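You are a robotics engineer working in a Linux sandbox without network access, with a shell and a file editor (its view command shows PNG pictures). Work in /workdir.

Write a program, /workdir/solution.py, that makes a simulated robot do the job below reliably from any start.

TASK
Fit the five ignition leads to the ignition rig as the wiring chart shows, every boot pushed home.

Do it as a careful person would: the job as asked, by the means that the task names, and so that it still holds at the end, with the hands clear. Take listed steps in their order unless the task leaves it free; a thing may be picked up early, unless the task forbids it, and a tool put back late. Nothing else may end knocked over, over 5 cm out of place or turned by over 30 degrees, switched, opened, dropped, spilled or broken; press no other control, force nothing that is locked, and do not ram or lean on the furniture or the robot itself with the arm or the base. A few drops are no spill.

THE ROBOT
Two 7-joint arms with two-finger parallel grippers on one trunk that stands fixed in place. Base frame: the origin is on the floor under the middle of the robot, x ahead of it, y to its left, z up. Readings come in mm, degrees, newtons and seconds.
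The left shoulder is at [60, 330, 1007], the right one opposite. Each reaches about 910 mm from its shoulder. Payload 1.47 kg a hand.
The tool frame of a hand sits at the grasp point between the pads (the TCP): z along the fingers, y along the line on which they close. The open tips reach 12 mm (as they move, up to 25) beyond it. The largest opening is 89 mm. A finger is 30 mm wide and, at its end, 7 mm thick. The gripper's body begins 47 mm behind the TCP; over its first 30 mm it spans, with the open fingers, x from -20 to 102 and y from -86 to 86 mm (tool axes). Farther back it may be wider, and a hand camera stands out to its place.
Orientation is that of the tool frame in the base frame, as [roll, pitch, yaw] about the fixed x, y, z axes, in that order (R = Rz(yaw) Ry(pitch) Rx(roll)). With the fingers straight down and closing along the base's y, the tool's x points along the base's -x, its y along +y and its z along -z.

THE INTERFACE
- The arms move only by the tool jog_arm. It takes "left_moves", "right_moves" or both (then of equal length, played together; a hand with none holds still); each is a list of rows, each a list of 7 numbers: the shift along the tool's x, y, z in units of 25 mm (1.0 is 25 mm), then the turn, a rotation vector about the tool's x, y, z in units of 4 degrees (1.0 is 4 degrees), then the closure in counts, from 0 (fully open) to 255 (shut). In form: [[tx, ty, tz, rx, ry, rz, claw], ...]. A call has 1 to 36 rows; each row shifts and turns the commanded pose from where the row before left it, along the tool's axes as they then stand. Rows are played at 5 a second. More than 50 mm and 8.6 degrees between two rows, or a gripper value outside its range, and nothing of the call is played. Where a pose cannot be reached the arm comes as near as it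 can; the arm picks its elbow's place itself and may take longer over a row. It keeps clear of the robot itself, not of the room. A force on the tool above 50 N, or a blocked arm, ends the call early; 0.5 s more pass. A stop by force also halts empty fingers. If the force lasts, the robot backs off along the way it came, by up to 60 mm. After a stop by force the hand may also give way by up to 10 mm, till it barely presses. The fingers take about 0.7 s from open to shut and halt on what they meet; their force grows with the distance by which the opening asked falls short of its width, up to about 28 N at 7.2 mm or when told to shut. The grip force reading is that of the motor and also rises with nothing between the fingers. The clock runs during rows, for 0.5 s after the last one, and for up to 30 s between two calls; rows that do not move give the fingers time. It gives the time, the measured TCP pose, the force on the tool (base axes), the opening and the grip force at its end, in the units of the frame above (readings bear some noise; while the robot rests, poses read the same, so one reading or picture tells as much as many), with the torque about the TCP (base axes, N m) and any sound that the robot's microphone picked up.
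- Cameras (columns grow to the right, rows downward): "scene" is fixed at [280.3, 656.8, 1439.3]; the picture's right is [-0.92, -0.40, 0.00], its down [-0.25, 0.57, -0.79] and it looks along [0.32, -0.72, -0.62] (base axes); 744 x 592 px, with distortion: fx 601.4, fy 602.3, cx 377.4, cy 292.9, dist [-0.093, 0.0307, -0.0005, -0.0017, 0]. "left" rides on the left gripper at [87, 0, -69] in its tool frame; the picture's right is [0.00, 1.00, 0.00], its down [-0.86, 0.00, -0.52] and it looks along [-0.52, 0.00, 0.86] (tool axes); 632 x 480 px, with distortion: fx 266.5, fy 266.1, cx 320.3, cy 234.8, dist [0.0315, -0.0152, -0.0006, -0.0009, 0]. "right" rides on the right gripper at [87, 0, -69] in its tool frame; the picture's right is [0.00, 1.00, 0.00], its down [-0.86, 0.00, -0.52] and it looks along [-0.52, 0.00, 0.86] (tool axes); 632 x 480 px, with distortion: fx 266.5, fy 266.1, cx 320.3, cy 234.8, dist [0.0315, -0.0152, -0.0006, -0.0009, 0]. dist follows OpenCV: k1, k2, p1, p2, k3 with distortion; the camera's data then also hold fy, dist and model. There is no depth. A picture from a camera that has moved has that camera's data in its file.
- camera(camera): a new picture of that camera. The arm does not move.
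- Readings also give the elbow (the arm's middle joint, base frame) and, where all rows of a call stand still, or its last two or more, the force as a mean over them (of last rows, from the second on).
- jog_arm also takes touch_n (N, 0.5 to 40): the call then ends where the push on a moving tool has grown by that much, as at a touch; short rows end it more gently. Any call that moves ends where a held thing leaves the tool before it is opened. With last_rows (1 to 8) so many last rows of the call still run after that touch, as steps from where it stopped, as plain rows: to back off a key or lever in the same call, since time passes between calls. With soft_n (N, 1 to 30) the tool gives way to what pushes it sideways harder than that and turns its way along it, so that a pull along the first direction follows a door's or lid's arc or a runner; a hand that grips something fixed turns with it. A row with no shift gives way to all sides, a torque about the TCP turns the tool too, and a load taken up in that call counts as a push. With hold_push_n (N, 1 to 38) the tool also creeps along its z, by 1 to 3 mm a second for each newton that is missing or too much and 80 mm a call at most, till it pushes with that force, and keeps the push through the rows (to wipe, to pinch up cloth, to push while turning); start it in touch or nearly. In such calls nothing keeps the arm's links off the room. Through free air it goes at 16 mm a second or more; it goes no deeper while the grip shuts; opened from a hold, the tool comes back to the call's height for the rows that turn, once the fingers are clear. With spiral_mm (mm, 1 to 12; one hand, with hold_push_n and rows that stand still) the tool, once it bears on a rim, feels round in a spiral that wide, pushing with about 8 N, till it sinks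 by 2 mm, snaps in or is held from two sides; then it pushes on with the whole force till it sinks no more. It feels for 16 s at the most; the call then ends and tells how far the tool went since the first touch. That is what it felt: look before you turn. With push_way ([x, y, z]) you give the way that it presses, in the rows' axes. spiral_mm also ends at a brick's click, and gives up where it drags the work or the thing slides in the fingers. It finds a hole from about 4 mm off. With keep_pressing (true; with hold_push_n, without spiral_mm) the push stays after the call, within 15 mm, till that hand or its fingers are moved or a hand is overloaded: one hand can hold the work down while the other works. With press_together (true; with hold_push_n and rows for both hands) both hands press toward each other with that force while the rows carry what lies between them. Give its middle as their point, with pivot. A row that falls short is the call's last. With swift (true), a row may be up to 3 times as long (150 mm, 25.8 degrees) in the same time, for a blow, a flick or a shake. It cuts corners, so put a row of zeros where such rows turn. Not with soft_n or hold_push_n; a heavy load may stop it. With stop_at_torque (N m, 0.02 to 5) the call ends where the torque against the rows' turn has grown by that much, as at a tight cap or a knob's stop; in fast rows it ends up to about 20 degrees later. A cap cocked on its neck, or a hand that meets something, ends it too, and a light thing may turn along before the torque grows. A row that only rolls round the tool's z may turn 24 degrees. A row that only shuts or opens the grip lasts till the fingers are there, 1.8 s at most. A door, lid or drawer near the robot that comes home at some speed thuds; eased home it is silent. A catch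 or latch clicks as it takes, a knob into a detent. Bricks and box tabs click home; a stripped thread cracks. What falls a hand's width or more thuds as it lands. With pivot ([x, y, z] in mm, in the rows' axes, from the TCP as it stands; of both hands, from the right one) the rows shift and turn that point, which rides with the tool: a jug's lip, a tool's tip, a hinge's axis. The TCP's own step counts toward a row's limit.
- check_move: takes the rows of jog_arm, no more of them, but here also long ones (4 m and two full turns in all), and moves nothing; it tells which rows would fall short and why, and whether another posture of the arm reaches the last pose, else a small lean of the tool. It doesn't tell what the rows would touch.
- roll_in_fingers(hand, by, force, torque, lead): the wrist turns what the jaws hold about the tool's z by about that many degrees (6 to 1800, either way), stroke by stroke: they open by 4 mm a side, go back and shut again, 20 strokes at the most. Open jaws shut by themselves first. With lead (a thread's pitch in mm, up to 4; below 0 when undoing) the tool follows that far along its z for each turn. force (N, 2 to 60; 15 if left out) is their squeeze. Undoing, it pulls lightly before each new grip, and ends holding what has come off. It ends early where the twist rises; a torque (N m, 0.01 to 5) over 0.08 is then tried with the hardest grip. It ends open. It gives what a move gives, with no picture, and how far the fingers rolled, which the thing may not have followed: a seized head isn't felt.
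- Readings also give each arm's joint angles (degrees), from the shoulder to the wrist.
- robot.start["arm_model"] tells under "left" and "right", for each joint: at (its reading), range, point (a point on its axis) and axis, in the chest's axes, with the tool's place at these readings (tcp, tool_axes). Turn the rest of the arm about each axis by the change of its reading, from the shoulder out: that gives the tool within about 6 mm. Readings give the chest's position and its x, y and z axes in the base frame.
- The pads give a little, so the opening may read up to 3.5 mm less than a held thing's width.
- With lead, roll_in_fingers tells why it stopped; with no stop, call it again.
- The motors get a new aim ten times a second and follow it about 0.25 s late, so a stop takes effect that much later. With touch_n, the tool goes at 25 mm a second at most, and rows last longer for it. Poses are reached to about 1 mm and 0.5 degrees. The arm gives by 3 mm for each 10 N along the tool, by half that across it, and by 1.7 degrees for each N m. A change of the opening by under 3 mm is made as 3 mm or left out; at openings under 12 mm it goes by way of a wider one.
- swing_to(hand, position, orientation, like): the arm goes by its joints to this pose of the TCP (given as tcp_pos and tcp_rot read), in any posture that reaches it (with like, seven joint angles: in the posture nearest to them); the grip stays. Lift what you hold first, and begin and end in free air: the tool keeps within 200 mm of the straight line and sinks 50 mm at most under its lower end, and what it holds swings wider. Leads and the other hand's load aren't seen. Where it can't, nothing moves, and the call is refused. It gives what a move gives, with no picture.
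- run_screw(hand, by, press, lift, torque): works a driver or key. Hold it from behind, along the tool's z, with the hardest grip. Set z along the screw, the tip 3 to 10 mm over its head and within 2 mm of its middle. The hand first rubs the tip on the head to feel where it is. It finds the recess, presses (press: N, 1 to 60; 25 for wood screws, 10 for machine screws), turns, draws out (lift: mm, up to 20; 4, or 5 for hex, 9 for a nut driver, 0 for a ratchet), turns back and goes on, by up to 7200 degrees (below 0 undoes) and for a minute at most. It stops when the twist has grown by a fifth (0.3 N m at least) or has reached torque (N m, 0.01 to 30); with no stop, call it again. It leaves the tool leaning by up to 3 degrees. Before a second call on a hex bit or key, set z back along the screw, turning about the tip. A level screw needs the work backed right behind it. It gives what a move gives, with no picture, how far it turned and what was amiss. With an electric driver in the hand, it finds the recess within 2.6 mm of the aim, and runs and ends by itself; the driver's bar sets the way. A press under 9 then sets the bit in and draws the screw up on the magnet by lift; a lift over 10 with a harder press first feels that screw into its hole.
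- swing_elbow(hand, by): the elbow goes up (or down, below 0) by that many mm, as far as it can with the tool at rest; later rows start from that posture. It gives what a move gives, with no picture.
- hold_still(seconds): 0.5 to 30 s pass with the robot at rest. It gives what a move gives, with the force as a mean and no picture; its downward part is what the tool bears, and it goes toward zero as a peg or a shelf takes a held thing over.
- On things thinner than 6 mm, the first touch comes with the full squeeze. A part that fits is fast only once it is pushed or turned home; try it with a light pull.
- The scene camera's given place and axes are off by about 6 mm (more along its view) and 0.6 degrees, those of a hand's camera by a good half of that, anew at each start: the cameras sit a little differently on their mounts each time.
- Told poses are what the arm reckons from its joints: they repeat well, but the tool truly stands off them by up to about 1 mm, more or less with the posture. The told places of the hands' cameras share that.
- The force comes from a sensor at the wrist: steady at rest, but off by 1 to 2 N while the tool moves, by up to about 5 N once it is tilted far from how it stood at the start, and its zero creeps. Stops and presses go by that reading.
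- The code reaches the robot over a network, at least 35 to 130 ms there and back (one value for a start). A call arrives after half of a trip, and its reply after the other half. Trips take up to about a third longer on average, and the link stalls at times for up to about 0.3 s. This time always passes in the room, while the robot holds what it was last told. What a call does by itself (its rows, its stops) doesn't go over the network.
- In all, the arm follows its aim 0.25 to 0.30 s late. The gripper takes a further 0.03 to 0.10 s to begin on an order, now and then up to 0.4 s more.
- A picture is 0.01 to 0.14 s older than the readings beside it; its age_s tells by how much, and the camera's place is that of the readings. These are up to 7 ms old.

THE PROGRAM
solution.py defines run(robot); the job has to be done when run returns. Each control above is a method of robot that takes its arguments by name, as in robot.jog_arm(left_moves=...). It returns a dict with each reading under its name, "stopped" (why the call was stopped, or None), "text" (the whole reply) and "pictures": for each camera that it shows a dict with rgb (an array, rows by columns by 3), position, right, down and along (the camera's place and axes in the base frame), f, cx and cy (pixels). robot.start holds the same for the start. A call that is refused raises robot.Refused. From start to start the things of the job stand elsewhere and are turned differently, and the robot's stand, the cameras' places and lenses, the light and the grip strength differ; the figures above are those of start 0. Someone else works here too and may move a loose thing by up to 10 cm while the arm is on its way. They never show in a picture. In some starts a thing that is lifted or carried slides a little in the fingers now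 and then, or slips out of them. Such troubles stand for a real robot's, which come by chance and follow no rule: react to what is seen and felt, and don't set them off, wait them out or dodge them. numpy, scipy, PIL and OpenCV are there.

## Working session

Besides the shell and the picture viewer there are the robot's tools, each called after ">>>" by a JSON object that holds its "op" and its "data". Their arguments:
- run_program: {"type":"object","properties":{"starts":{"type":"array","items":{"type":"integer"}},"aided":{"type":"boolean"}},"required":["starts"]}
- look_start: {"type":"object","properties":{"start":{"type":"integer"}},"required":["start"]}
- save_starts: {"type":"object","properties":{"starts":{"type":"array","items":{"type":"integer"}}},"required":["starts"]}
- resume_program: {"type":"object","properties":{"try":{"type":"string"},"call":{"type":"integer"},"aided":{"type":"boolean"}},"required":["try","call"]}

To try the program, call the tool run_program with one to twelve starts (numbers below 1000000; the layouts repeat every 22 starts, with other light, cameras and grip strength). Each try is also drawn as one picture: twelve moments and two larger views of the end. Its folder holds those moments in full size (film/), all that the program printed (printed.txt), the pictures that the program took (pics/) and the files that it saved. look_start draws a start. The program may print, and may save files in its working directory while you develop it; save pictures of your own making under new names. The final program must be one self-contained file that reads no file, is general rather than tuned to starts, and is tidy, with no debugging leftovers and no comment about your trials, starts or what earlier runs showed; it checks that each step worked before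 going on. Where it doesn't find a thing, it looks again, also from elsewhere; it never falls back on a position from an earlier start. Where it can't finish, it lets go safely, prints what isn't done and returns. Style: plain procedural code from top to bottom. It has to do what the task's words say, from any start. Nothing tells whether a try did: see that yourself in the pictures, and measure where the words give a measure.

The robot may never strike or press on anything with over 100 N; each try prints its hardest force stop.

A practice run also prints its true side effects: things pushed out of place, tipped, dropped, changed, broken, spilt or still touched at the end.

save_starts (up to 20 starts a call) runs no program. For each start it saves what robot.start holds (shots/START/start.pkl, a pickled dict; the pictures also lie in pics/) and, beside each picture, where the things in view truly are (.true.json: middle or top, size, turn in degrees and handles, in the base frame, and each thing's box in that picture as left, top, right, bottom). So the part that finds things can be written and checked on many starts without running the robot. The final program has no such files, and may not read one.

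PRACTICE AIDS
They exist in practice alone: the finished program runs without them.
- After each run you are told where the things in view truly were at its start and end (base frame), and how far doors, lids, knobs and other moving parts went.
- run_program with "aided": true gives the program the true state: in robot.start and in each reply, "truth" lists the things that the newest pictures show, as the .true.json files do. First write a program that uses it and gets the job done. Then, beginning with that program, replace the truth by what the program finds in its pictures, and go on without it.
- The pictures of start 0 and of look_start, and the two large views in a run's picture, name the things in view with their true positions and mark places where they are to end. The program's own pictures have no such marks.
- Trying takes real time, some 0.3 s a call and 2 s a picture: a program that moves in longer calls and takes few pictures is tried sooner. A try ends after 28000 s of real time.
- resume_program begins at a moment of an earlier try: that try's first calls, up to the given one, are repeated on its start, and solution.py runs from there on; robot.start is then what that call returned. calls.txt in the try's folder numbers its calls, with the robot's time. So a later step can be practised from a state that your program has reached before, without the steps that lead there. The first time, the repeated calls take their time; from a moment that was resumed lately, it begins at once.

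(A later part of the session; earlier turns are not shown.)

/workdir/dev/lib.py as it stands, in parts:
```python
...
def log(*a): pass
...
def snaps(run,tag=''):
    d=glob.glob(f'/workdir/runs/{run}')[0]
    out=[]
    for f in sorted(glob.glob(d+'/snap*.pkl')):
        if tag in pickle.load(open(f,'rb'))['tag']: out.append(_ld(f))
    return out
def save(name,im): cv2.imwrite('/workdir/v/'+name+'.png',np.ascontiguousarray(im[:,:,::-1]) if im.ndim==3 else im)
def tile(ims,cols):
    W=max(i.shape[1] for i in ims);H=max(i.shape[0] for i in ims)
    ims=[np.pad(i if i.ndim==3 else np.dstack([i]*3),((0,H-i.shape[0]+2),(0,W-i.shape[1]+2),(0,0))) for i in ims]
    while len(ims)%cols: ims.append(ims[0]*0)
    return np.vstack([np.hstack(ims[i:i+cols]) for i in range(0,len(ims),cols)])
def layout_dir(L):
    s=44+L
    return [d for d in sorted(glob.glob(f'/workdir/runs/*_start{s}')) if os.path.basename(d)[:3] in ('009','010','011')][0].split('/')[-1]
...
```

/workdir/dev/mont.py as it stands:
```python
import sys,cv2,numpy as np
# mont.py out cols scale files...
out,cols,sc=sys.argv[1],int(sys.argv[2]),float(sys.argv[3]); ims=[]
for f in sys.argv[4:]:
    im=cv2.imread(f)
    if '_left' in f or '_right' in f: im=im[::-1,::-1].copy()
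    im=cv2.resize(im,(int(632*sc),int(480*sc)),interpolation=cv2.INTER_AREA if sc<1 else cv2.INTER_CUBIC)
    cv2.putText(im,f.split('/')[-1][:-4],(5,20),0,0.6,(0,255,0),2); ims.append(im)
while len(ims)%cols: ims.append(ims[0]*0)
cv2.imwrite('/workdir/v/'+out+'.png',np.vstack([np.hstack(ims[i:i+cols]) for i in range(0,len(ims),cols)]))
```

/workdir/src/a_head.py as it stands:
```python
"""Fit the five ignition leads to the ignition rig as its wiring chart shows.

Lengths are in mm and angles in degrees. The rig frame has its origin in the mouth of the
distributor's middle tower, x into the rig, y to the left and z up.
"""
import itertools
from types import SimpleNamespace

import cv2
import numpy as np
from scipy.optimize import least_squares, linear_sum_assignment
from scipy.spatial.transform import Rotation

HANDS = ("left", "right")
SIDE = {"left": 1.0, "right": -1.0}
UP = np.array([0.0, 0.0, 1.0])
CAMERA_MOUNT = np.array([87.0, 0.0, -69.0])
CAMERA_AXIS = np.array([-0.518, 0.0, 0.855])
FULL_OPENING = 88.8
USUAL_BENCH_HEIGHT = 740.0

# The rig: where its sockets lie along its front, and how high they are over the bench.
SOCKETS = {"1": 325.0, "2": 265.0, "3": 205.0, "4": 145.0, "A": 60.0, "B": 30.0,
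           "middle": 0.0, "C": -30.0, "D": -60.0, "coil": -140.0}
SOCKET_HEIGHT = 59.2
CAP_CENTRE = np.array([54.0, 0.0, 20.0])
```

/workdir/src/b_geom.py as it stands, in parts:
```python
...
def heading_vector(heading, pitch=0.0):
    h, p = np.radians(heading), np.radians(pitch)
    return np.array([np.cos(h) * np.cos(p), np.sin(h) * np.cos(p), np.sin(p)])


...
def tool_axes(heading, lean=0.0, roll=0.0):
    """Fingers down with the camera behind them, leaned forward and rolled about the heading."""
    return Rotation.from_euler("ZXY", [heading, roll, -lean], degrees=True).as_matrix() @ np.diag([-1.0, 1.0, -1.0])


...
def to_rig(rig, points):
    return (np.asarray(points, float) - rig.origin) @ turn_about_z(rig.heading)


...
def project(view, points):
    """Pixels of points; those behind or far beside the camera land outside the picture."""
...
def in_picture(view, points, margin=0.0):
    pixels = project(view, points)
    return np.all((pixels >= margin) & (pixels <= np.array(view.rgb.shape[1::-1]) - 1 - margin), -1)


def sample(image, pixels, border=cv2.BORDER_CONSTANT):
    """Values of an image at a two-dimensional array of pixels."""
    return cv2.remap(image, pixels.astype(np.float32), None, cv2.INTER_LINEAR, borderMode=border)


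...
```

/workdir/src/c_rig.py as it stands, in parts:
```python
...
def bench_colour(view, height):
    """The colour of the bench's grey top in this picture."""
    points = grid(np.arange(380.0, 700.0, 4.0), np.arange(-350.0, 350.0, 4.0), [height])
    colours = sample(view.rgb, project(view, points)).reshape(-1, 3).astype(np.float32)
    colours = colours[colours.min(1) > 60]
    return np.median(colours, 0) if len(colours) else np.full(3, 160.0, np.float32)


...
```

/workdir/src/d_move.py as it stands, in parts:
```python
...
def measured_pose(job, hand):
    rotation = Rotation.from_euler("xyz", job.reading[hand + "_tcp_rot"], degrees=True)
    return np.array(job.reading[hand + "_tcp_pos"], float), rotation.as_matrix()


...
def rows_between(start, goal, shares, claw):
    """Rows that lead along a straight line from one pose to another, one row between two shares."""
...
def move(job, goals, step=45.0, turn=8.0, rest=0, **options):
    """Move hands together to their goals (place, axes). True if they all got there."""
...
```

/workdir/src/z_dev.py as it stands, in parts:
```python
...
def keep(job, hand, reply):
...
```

View /workdir/v/m1.png

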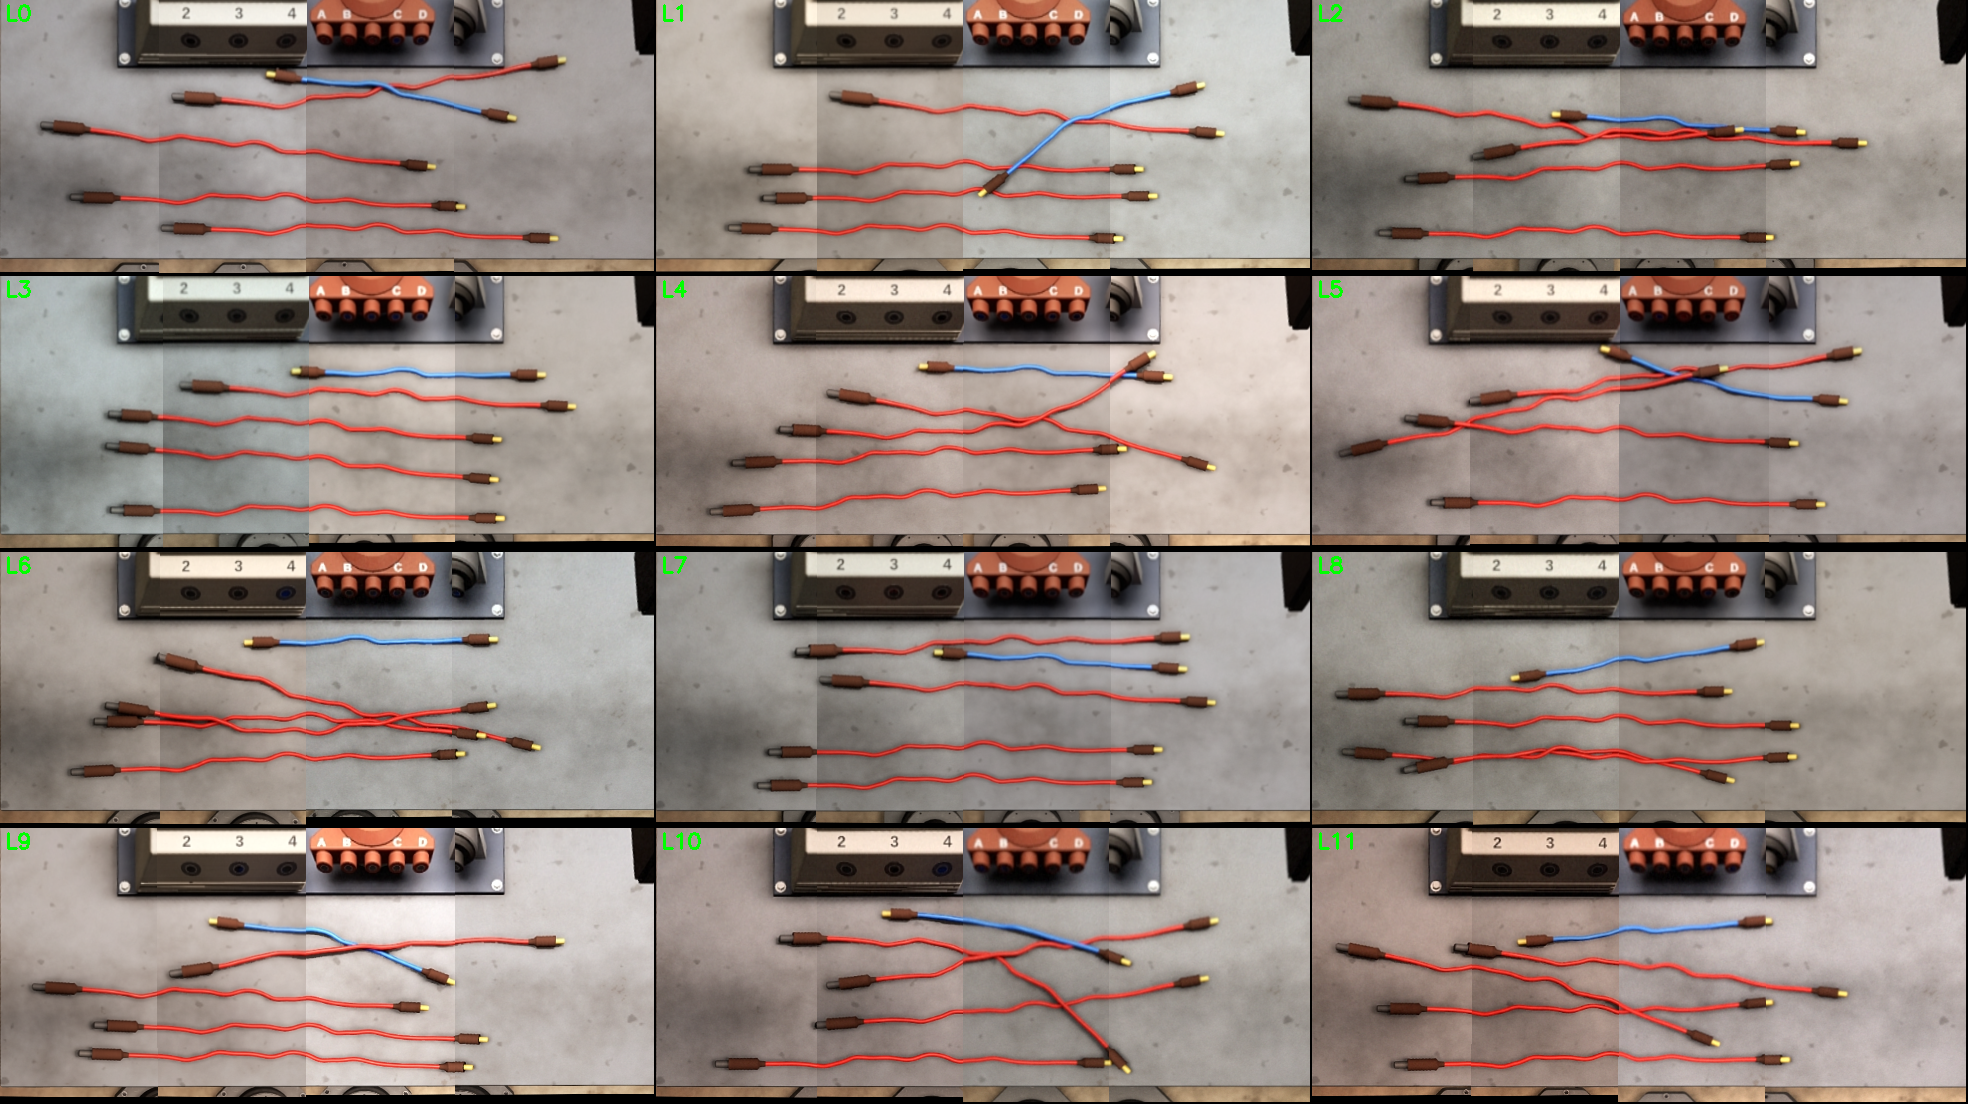

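View /workdir/v/m2.png

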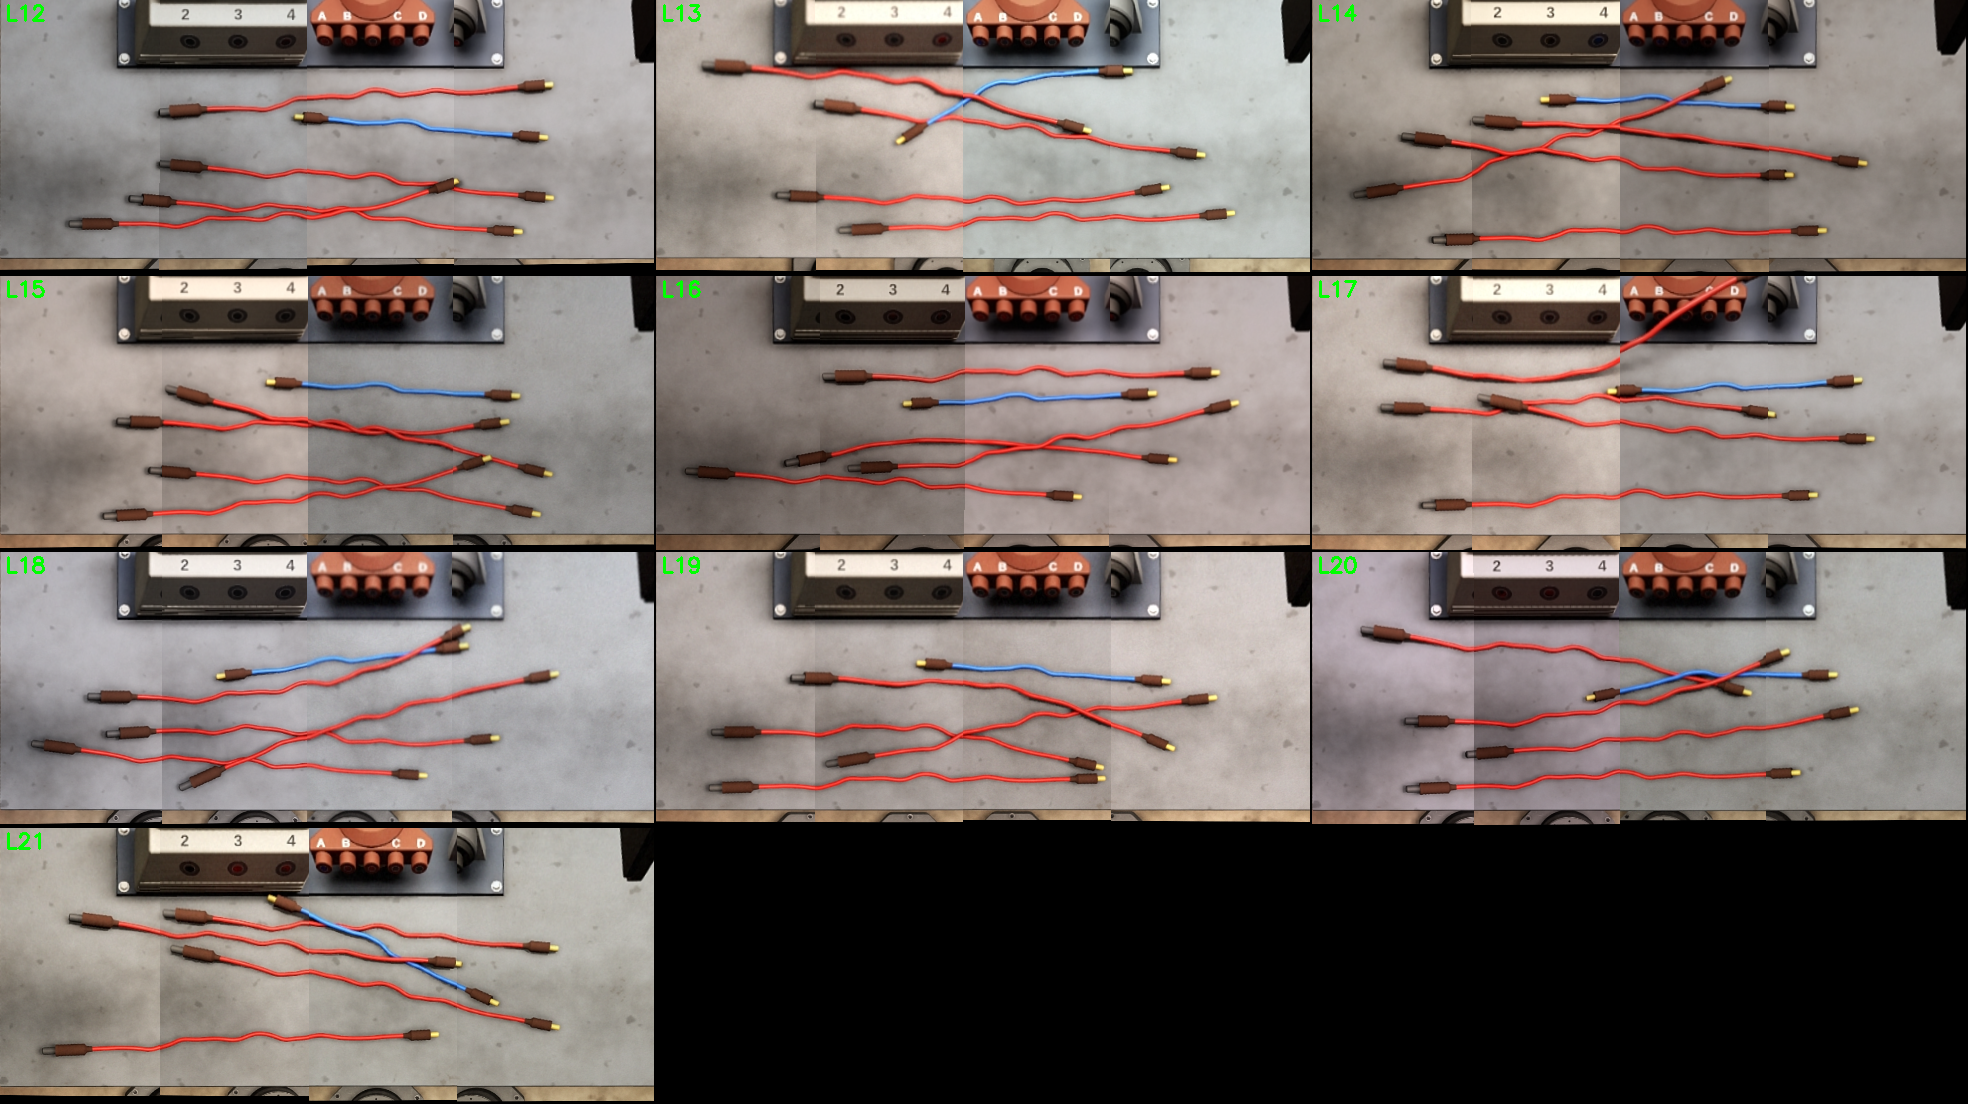

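```bash
cd /workdir/dev && cat > t11.py <<'EOF'
from lib import *
ims=[]
for L in (1,2,6,11,13,16,17,20):
    d=layout_dir(L)
    for tag in ('nadir','oblique'):
        for s in snaps(d,tag)[:2]:
            v=s['view']; h=s['cam']
            tcp=np.array(s['reading'][h+'_tcp_pos'])
            b=min([t for t in s['things'] if 'boot' in t['name']],key=lambda t:np.linalg.norm(np.array(t['centre'][:2])-(v.place[:2] if tag=='nadir' else tcp[:2])))
            u=project(v,np.array(b['centre'],float)).astype(int)
            im=np.pad(v.rgb,((80,80),(80,80),(0,0)))[u[1]:u[1]+160,u[0]+25:u[0]+135][::-1,::-1]
            ims.append(cv2.resize(im,None,fx=2,fy=2,interpolation=cv2.INTER_CUBIC))
print(b)
save('m1',tile(ims,8))
EOF
python3 t11.py
```

```text
{'name': 'short boot', 'centre': [562.0, -250.0, 748.0], 'size': [16.0, 16.0, 45.0], 'yaw': 9.0, 'tilt': 84, 'foot_top_z': [736.0, 761.0]}
```

View /workdir/v/m1.png

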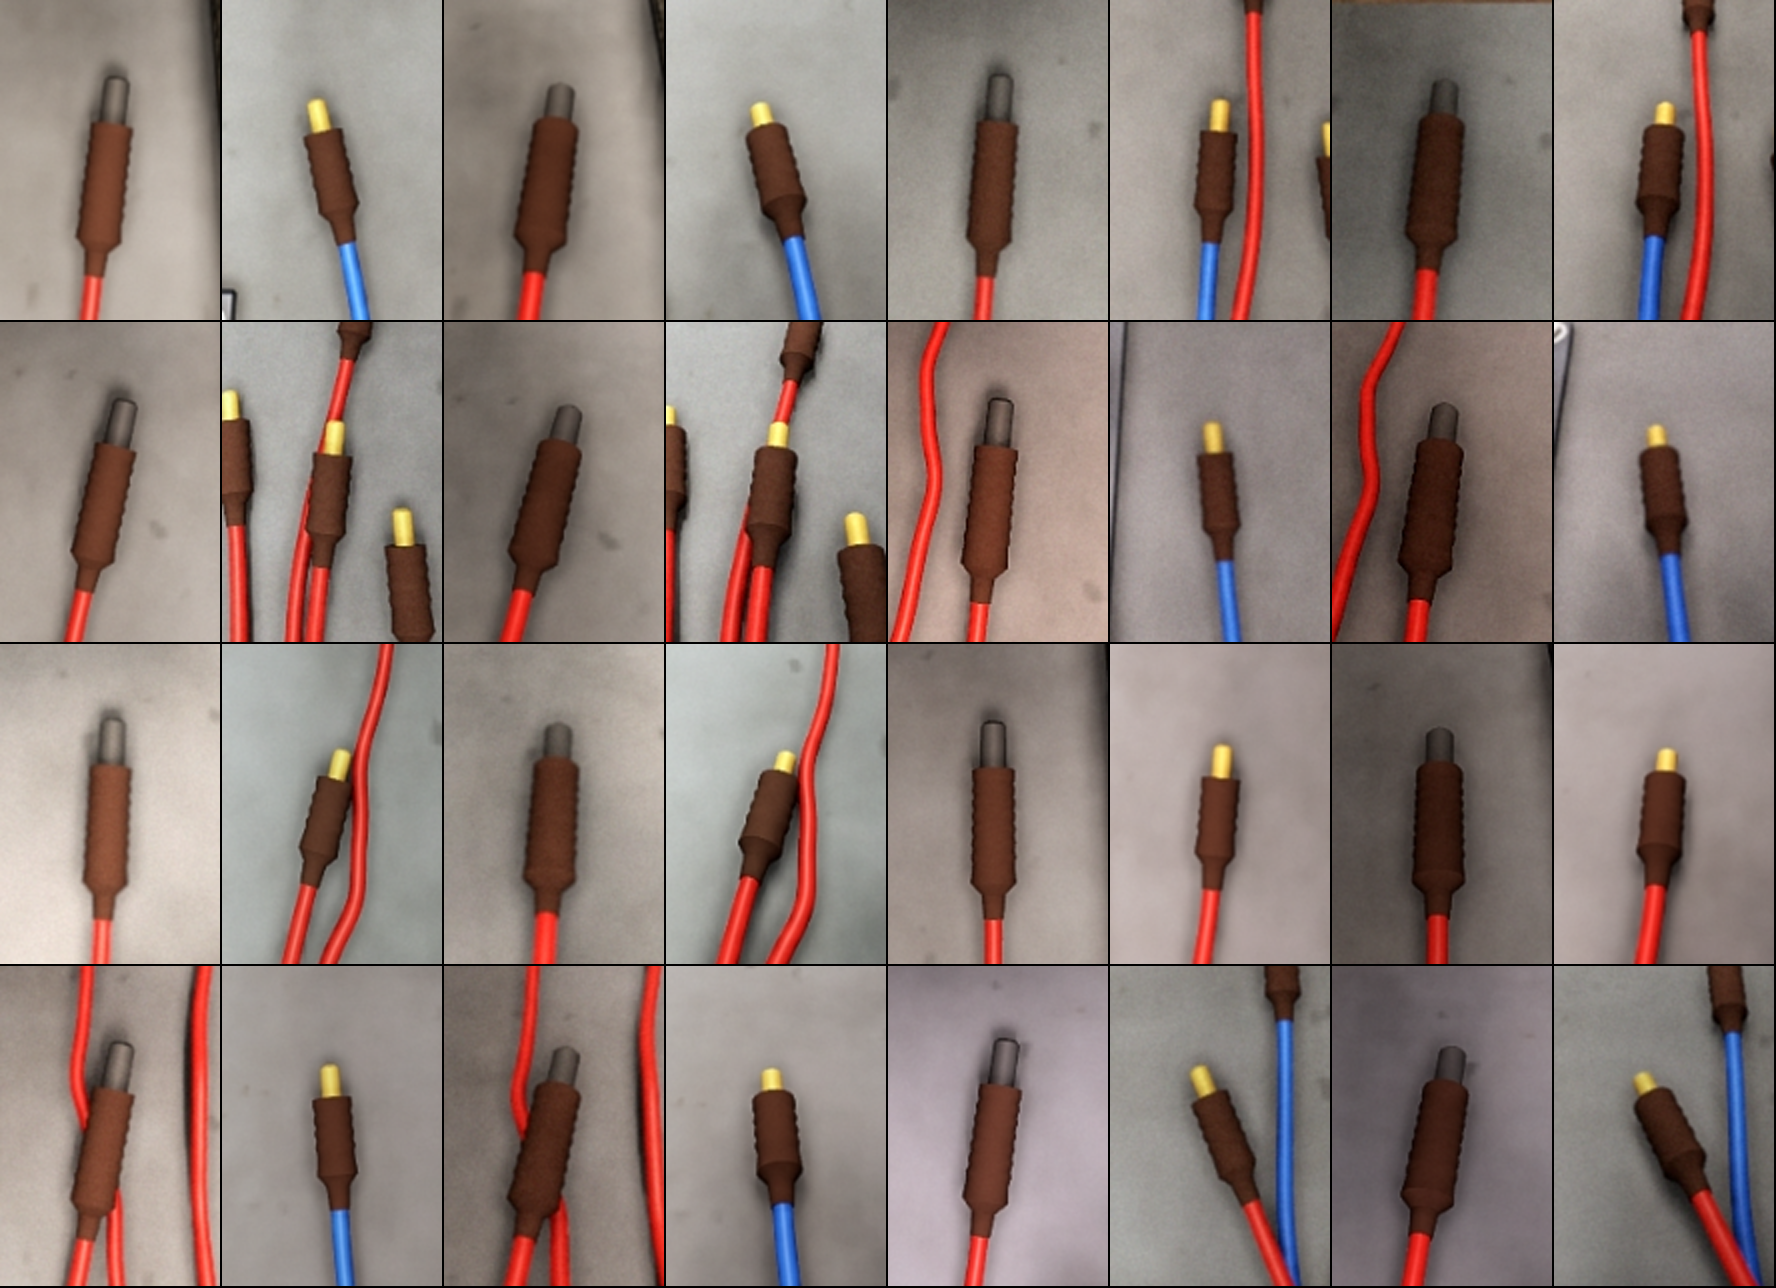

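```bash
cd /workdir/dev && cat >> lib.py <<'EOF'
def true_heading(t,rig):
    h=(t['yaw']+90)%180
    return h if to_rig(rig,t['centre'])[1]>20 else h-180
EOF
cat > t12.py <<'EOF'
from lib import *
acc={'long boot':[], 'short boot':[]}
stats={k:[] for k in ('brown','red','blue','brass','nose','bench')}
for L in range(22):
    d=layout_dir(L)
    for s in snaps(d,'nadir')+snaps(d,'survey'):
        v=s['view']; rig=s['rig']; W=bench_colour(v,739)
        for t in s['things']:
            if 'boot' not in t['name'] or t['centre'][2]>749: continue
            c=np.array(t['centre'],float)
            if not in_picture(v,c,50): continue
            h=true_heading(t,rig); a=heading_vector(h); n=heading_vector(h+90)
            f=lambda ss,ls=0: sample(v.rgb,project(v,(c+np.outer(ss,a)+ls*n)[None]))[0]/W
            lng=t['name']=='long boot'
            if np.linalg.norm(c[:2]-v.place[:2])<150:
                stats['brown']+=list(f([-12,0,10],3))
                k=f([-48 if lng else -38]); stats['red' if k[0,0]>k[0,2] else 'blue']+=list(k)
                stats['nose' if lng else 'brass']+=list(f([36 if lng else 27]))
                stats['bench']+=list(f([0],14))+list(f([0],-14))
            if 'nadir' in s['tag'] and np.linalg.norm(c[:2]-v.place[:2])<20:
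                S,Lr=np.meshgrid(np.arange(55,-55,-.2),np.arange(20,-20,-.2),indexing='ij')
                acc[t['name']].append(sample(v.rgb,project(v,c+S[...,None]*a+Lr[...,None]*n))/W)
for k,x in stats.items():
    x=np.array(x)+0.02; 
    print(k,len(x),'R',np.percentile(x[:,0],[1,10,50,90,99]),'R/G',np.percentile(x[:,0]/x[:,1],[1,10,50,90,99]),'G/B',np.percentile(x[:,1]/x[:,2],[1,10,50,90,99]))
ims=[]
for k,x in acc.items():
    m=np.median(x,0); ims.append(np.clip(m*170,0,255).astype(np.uint8).transpose(1,0,2))
    print(k,len(x))
    for i in range(0,550,10):
        row=m[i,:,2]; bg=(row[:30].mean()+row[-30:].mean())/2; fg=row[95:105].mean()
        print('%.0f:%.1f'%(55-i*.2,((row-bg)/(fg-bg)>0.5).sum()*.1),end=' ')
    ax=m[:,95:105].mean(1); print()
    for i in range(3,547):
        g=np.abs(ax[i+1]-ax[i-1]).sum()
        if g>0.08 and g>=np.abs(ax[i+2]-ax[i]).sum() and g>=np.abs(ax[i]-ax[i-2]).sum(): print('edge',round(55-i*.2,1),ax[i-3],ax[min(i+3,549)])
save('m1',cv2.resize(tile(ims,1),None,fx=2,fy=2))
EOF
python3 t12.py
```

```text
brown 1131 R [0.38 0.47 0.61 0.79 1.38] R/G [1.06 1.39 1.64 1.74 1.86] G/B [1.27 1.32 1.37 1.66 2.21]
red 313 R [0.82 1.24 1.47 1.63 1.75] R/G [1.02 2.01 2.71 3.48 4.74] G/B [1.01 1.1  1.13 1.19 1.27]
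blue 64 R [0.02 0.11 0.61 0.7  1.03] R/G [0.51 0.53 0.59 1.   1.  ] G/B [0.54 0.58 0.66 1.   1.  ]
brass 212 R [0.21 0.82 0.94 1.08 1.19] R/G [0.95 0.98 1.   1.01 1.65] G/B [0.98 0.99 1.01 1.03 1.4 ]
nose 165 R [0.35 0.44 0.56 0.77 0.93] R/G [0.96 0.98 1.01 1.04 1.07] G/B [0.99 0.99 1.02 1.04 1.08]
bench 754 R [0.42 0.7  0.94 1.06 1.2 ] R/G [0.95 0.98 1.   1.02 1.69] G/B [0.97 0.99 1.01 1.02 1.2 ]
long boot 40
55:10.9 53:11.0 51:11.2 49:11.3 47:11.8 45:11.2 43:11.7 41:5.8 39:5.9 37:5.5 35:5.7 33:5.9 31:8.4 29:9.2 27:9.6 25:9.9 23:9.8 21:9.9 19:10.1 17:10.1 15:9.4 13:9.3 11:9.5 9:9.4 7:9.3 5:9.6 3:9.3 1:9.4 -1:9.4 -3:9.3 -5:9.5 -7:9.3 -9:9.4 -11:9.4 -13:9.2 -15:9.4 -17:9.3 -19:9.3 -21:9.4 -23:9.2 -25:9.0 -27:9.1 -29:9.0 -31:7.5 -33:5.6 -35:5.1 -37:4.7 -39:4.6 -41:4.3 -43:4.7 -45:4.8 -47:4.8 -49:4.7 -51:4.8 -53:4.8 
edge 34.0 [0.51 0.5  0.49] [0.44 0.42 0.4 ]
edge 32.6 [0.44 0.42 0.4 ] [0.62 0.6  0.58]
edge -41.4 [0.78 0.39 0.29] [1.25 0.51 0.42]
edge -42.4 [1.19 0.49 0.4 ] [1.42 0.59 0.51]
short boot 36
55:12.0 53:12.1 51:11.9 49:13.0 47:12.4 45:12.1 43:12.2 41:11.5 39:13.0 37:12.8 35:13.7 33:12.5 31:14.0 29:7.0 27:5.7 25:5.2 23:5.7 21:8.3 19:9.0 17:9.3 15:9.5 13:10.0 11:9.5 9:8.2 7:8.4 5:8.1 3:8.2 1:8.3 -1:8.3 -3:8.3 -5:8.3 -7:8.4 -9:8.4 -11:8.2 -13:8.1 -15:8.3 -17:8.3 -19:7.9 -21:6.5 -23:5.4 -25:5.1 -27:4.8 -29:4.4 -31:5.4 -33:6.9 -35:7.2 -37:7.3 -39:7.0 -41:7.1 -43:6.9 -45:7.2 -47:6.6 -49:4.6 -51:4.4 -53:4.4 
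edge 23.2 [0.85 0.82 0.67] [1.1  1.02 0.71]
edge 22.6 [0.94 0.87 0.69] [1.29 1.21 0.76]
edge 21.8 [1.17 1.09 0.74] [1.44 1.37 0.78]
edge 10.4 [1.27 1.15 0.63] [0.68 0.47 0.23]
edge -30.6 [0.61 0.36 0.32] [0.8  0.56 0.55]
edge -31.8 [0.8  0.56 0.55] [1.01 0.65 0.62]
```

View /workdir/v/m1.png

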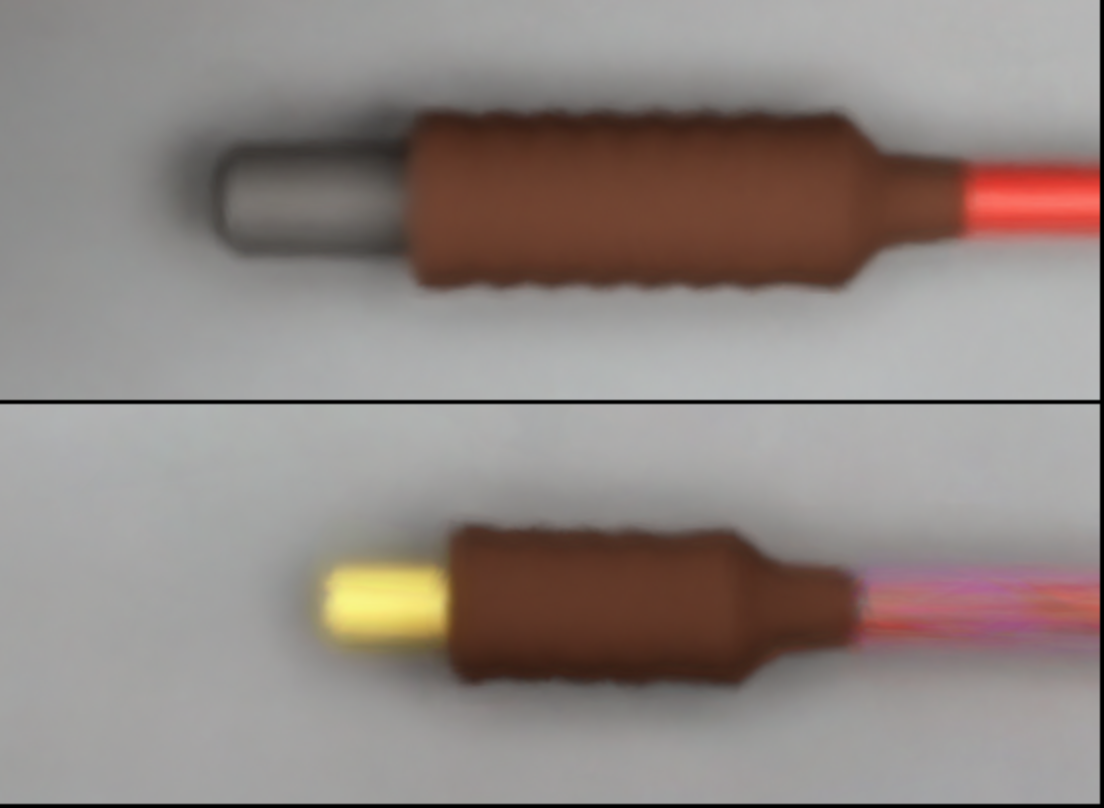

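```bash
cd /workdir/dev && cat > t12.py <<'EOF'
from lib import *
stats={k:[] for k in ('brown','red','blue','brass','nose','bench')}
for L in range(22):
    d=layout_dir(L)
    for s in snaps(d,'nadir')+snaps(d,'survey')+snaps(d,'oblique'):
        v=s['view']; rig=s['rig']; W=bench_colour(v,739)
        for t in s['things']:
            if 'boot' not in t['name'] or t['centre'][2]>749: continue
            c=np.array(t['centre'],float)
            if not in_picture(v,c,50) or project(v,c)[1]>280: continue
            h=true_heading(t,rig); a=heading_vector(h); n=heading_vector(h+90)
            f=lambda ss,ls=0: sample(v.rgb,project(v,(c+np.outer(ss,a)+ls*n)[None]))[0]/W
            lng=t['name']=='long boot'
            if np.linalg.norm(c[:2]-v.place[:2])<150:
                stats['brown']+=list(f([-12,0,5],3))+list(f([-12,0,5],-6))
                for o in (-2,0,2):
                    k=f([-48 if lng else -38],o); stats['red' if k[0,0]>k[0,2] else 'blue']+=list(k)
                    stats['nose' if lng else 'brass']+=list(f([25 if lng else 18],o))
                stats['bench']+=list(f([0],14))+list(f([0],-14))
for k,x in stats.items():
    x=np.array(x)+0.02; q=[1,5,50,95,99]
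    print(k,len(x),'R',np.percentile(x[:,0],q),'R/G',np.percentile(x[:,0]/x[:,1],q),'G/B',np.percentile(x[:,1]/x[:,2],q))
im=np.zeros((700,1500,3),np.uint8)
col=dict(brown=(160,90,30),red=(255,0,0),blue=(60,60,255),brass=(255,255,0),nose=(0,255,255),bench=(200,200,200))
for k,x in stats.items():
    x=np.array(x)+0.02
    for r,g,b in x:
        cv2.circle(im,(int(250+200*np.log(r/g)),int(350-200*np.log(r))),1,col[k],-1)
        cv2.circle(im,(int(1000+200*np.log(r/g)),int(350-300*np.log(g/b))),1,col[k],-1)
for x0 in (250,1000): cv2.line(im,(x0,0),(x0,700),(0,90,0)); cv2.line(im,(x0+200,0),(x0+200,700),(0,90,0))
cv2.line(im,(0,350),(1500,350),(0,90,0))
save('m1',im)
EOF
python3 t12.py; ls ../runs/005_start3/pics ../runs/006_start3/pics | grep png | tr '\n' ' '; python3 mont.py m2 4 0.75 $(ls ../runs/009_start44/pics/*right*.png | sed -n 8p) $(ls ../runs/010_start50/pics/*right*.png | sed -n 9p) $(ls ../runs/006_start3/pics/*_[lr]*.png | sed -n '3,12p')
```

```text
brown 3108 R [0.2  0.27 0.52 0.73 0.81] R/G [1.22 1.53 1.68 1.92 2.14] G/B [1.1  1.27 1.38 1.6  1.77]
red 1226 R [0.62 0.83 1.35 1.71 1.88] R/G [1.01 1.73 3.14 5.63 7.18] G/B [1.01 1.04 1.15 1.29 1.39]
blue 328 R [0.02 0.02 0.44 0.83 1.1 ] R/G [0.38 0.45 0.6  1.   1.02] G/B [0.43 0.48 0.66 1.   1.01]
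brass 864 R [0.8  1.04 1.45 1.69 1.76] R/G [0.92 0.95 1.05 1.14 1.2 ] G/B [1.04 1.42 1.79 2.13 2.32]
nose 690 R [0.32 0.44 0.62 0.82 0.91] R/G [1.   1.01 1.04 1.07 1.1 ] G/B [1.   1.02 1.04 1.07 1.09]
bench 1036 R [0.41 0.62 0.93 1.1  1.27] R/G [0.95 0.97 1.   1.03 1.78] G/B [0.97 0.99 1.01 1.03 1.24]
000_left.png 000_right.png 000_scene.png 004_scene.png 006_scene.png 008_scene.png 010_scene.png 012_scene.png 014_scene.png 016_scene.png 018_scene.png 022_left.png 027_left.png 029_left.png 030_scene.png 032_left.png 033_scene.png 034_scene.png 051_left.png 052_scene.png 055_scene.png 064_left.png 074_left.png 076_left.png 078_left.png 081_left.png 083_right.png 085_right.png 090_right.png 092_right.png 095_right.png 096_right.png 120_right.png 121_right.png 123_right.png 125_right.png 128_right.png 
```

View /workdir/v/m1.png

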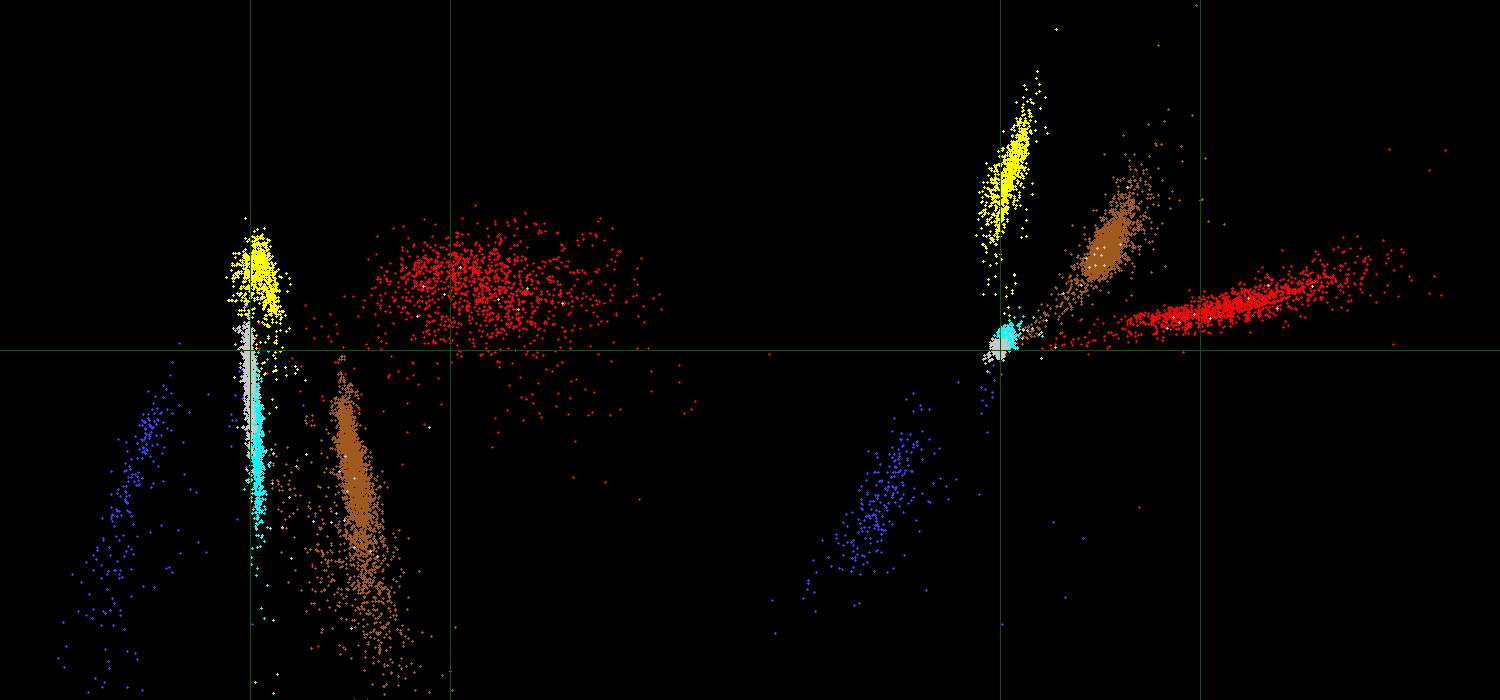

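View /workdir/v/m2.png

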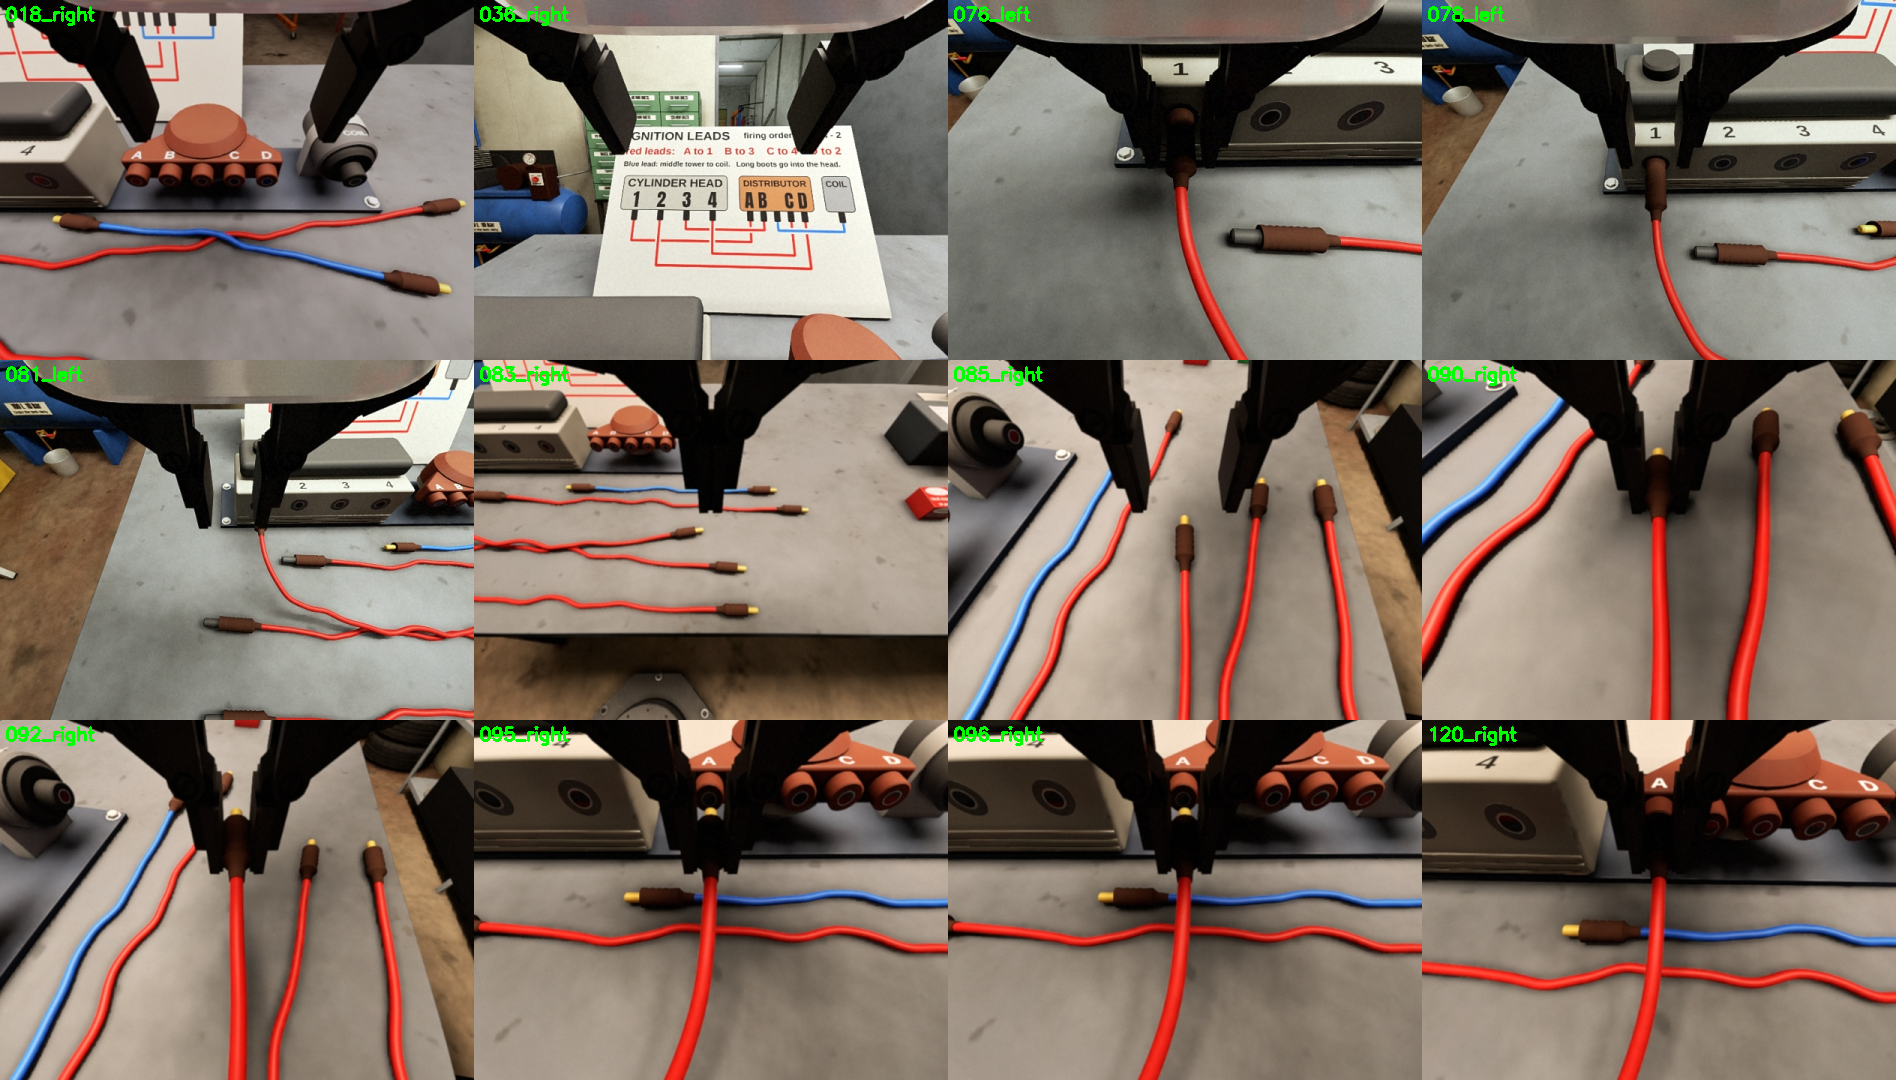

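```bash
cd /workdir && cat > dev/e6.py <<'EOF'

class Stuck(Exception): pass
def things(job,cam):
    reply=job.robot.camera(camera=cam); keep(job,cam,reply)
    t=reply['truth']; return t['things'] if isinstance(t,dict) else t
def near(job,cam,c):
    return min([b for b in things(job,cam) if 'boot' in b['name']],key=lambda b:np.linalg.norm(np.array(b['centre'])-c))
def run(robot):
    job=SimpleNamespace(robot=robot,reading=robot.start,opening={h:FULL_OPENING for h in HANDS},camera_error={h:np.zeros(6) for h in HANDS},rig=None)
    job.aim={h:measured_pose(job,h) for h in HANDS}
    move(job,{'left':(np.array([420.,330,950]),tool_axes(0)),'right':(np.array([420.,-300,950]),tool_axes(0))})
    r=robot.check_move(left_moves=rows_between(job.aim['left'],(np.array([800.,-200,816]),tool_axes(0)),[0,1],0)); log({k:v for k,v in r.items() if k!='pictures' and k!='truth'})
    for hand,c,tests in (('right',[366,-231,747],[(0,0,0),(15,0,0),(0,12,0),(0,20,0),(0,28,0),(15,15,0),(0,0,70)]),('right',[307,-239,747],[(0,0,0),(15,0,0)]),('left',[319,298,748],[(0,0,0),(15,0,0),(0,20,0)]),('left',[413,305,748],[(25,0,0),(0,28,0)])):
        c=np.array(c,float); side=SIDE[hand]
        move(job,{hand:(c+110*UP,tool_axes(90*side))},rest=1)
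        for lean,roll,back in tests:
            b=near(job,hand,c); c=np.array(b['centre'],float); h=(b['yaw']+90)%180-(0 if side>0 else 180)
            r=b['size'][0]/2; ax=tool_axes(h,lean,-side*roll)
            job.opening[hand]=2*r+8
            g=c-(9+back)*heading_vector(h); g[2]=739+(r if not back else 3.5)
            corners=np.array([[x,y,25] for x in(-9,9) for y in (-r-11,r+11)])@ax.T
            depth=(g[2]-739+corners[:,2].min())/ax[2,2]
            tcp=g-depth*ax[:,2]
            log('TEST',hand,lean,roll,back,'depth',round(depth,1),b['centre'],b['yaw'],b['tilt'],'wrist dir',(-ax[:,2]).round(2))
            move(job,{hand:(tcp-50*ax[:,2],ax)}); move(job,{hand:(tcp-5*ax[:,2],ax)},step=15)
            move(job,{hand:(tcp+4*ax[:,2],ax)},step=1.0,touch_n=2.5)
            p,_=measured_pose(job,hand); log('  touch at',((p-tcp)@ax[:,2]).round(1))
            job.opening[hand]=0; move(job,{hand:(p-1.0*ax[:,2],ax)},rest=3)
            move(job,{hand:(job.aim[hand][0]+40*UP,ax)},step=15,rest=2)
            b=near(job,hand,c+40*UP); p,a=measured_pose(job,hand)
            log('  HELD w',job.reading[hand+'_width'],'in tool',((np.array(b['centre'])-p)@a).round(1),'tilt',b['tilt'],'yaw',b['yaw'])
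            move(job,{hand:(job.aim[hand][0]-39*UP,ax)},step=15)
            job.opening[hand]=2*r+8; move(job,{hand:job.aim[hand]},rest=2)
            move(job,{hand:(c+110*UP,tool_axes(90*side))},rest=1)
EOF
cat src/a_head.py src/b_geom.py src/c_rig.py src/d_move.py src/e_setup.py src/z_dev.py dev/e6.py > solution.py
```

```text
(no output)
```

>>> {"op": "run_program", "data": {"starts": [47], "aided": true}}

```text
start 47: the program ran to its end; ended at 217 s after 146 calls; force stops 0; side effects: none; picture: runs/012_start47/film.png
truly, at the start (base frame, mm): plug lead middle [316.0, 24.0, 744.0]; long boot middle [319.0, 298.0, 748.0], turned -1.0 degrees; short boot middle [307.0, -239.0, 747.0], turned -1.0 degrees; plug lead middle [491.0, -82.0, 744.0]; long boot middle [502.0, 192.0, 748.0], turned -3.0 degrees; short boot middle [474.0, -345.0, 747.0], turned -3.0 degrees; plug lead middle [392.0, 32.0, 744.0]; long boot middle [413.0, 305.0, 748.0], turned -5.0 degrees; short boot middle [366.0, -231.0, 747.0], turned -5.0 degrees; plug lead middle [445.0, 28.0, 744.0]; long boot middle [460.0, 301.0, 748.0], turned -4.0 degrees; short boot middle [425.0, -235.0, 747.0], turned -4.0 degrees; coil lead middle [524.0, -132.0, 744.0]; short boot middle [525.0, 36.0, 747.0], turned -1.0 degrees; short boot middle [520.0, -301.0, 747.0], turned -1.0 degrees
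truly, at the end (base frame, mm): plug lead middle [314.0, 25.0, 744.0]; long boot middle [318.0, 299.0, 748.0], turned -1.0 degrees; short boot middle [305.0, -239.0, 747.0], turned -1.0 degrees; plug lead middle [491.0, -82.0, 744.0]; long boot middle [502.0, 192.0, 748.0], turned -3.0 degrees; short boot middle [474.0, -345.0, 747.0], turned -3.0 degrees; plug lead middle [388.0, 29.0, 744.0]; long boot middle [411.0, 302.0, 748.0], turned -6.0 degrees; short boot middle [361.0, -234.0, 747.0], turned -5.0 degrees; plug lead middle [445.0, 28.0, 744.0]; long boot middle [460.0, 301.0, 748.0], turned -4.0 degrees; short boot middle [425.0, -235.0, 747.0], turned -4.0 degrees; coil lead middle [524.0, -132.0, 744.0]; short boot middle [520.0, -301.0, 747.0], turned -1.0 degrees; box of hose clips middle [380.0, -600.0, 760.0], turned -90.0 degrees; box of valve collets middle [480.0, -570.0, 756.0], turned -90.0 degrees
```

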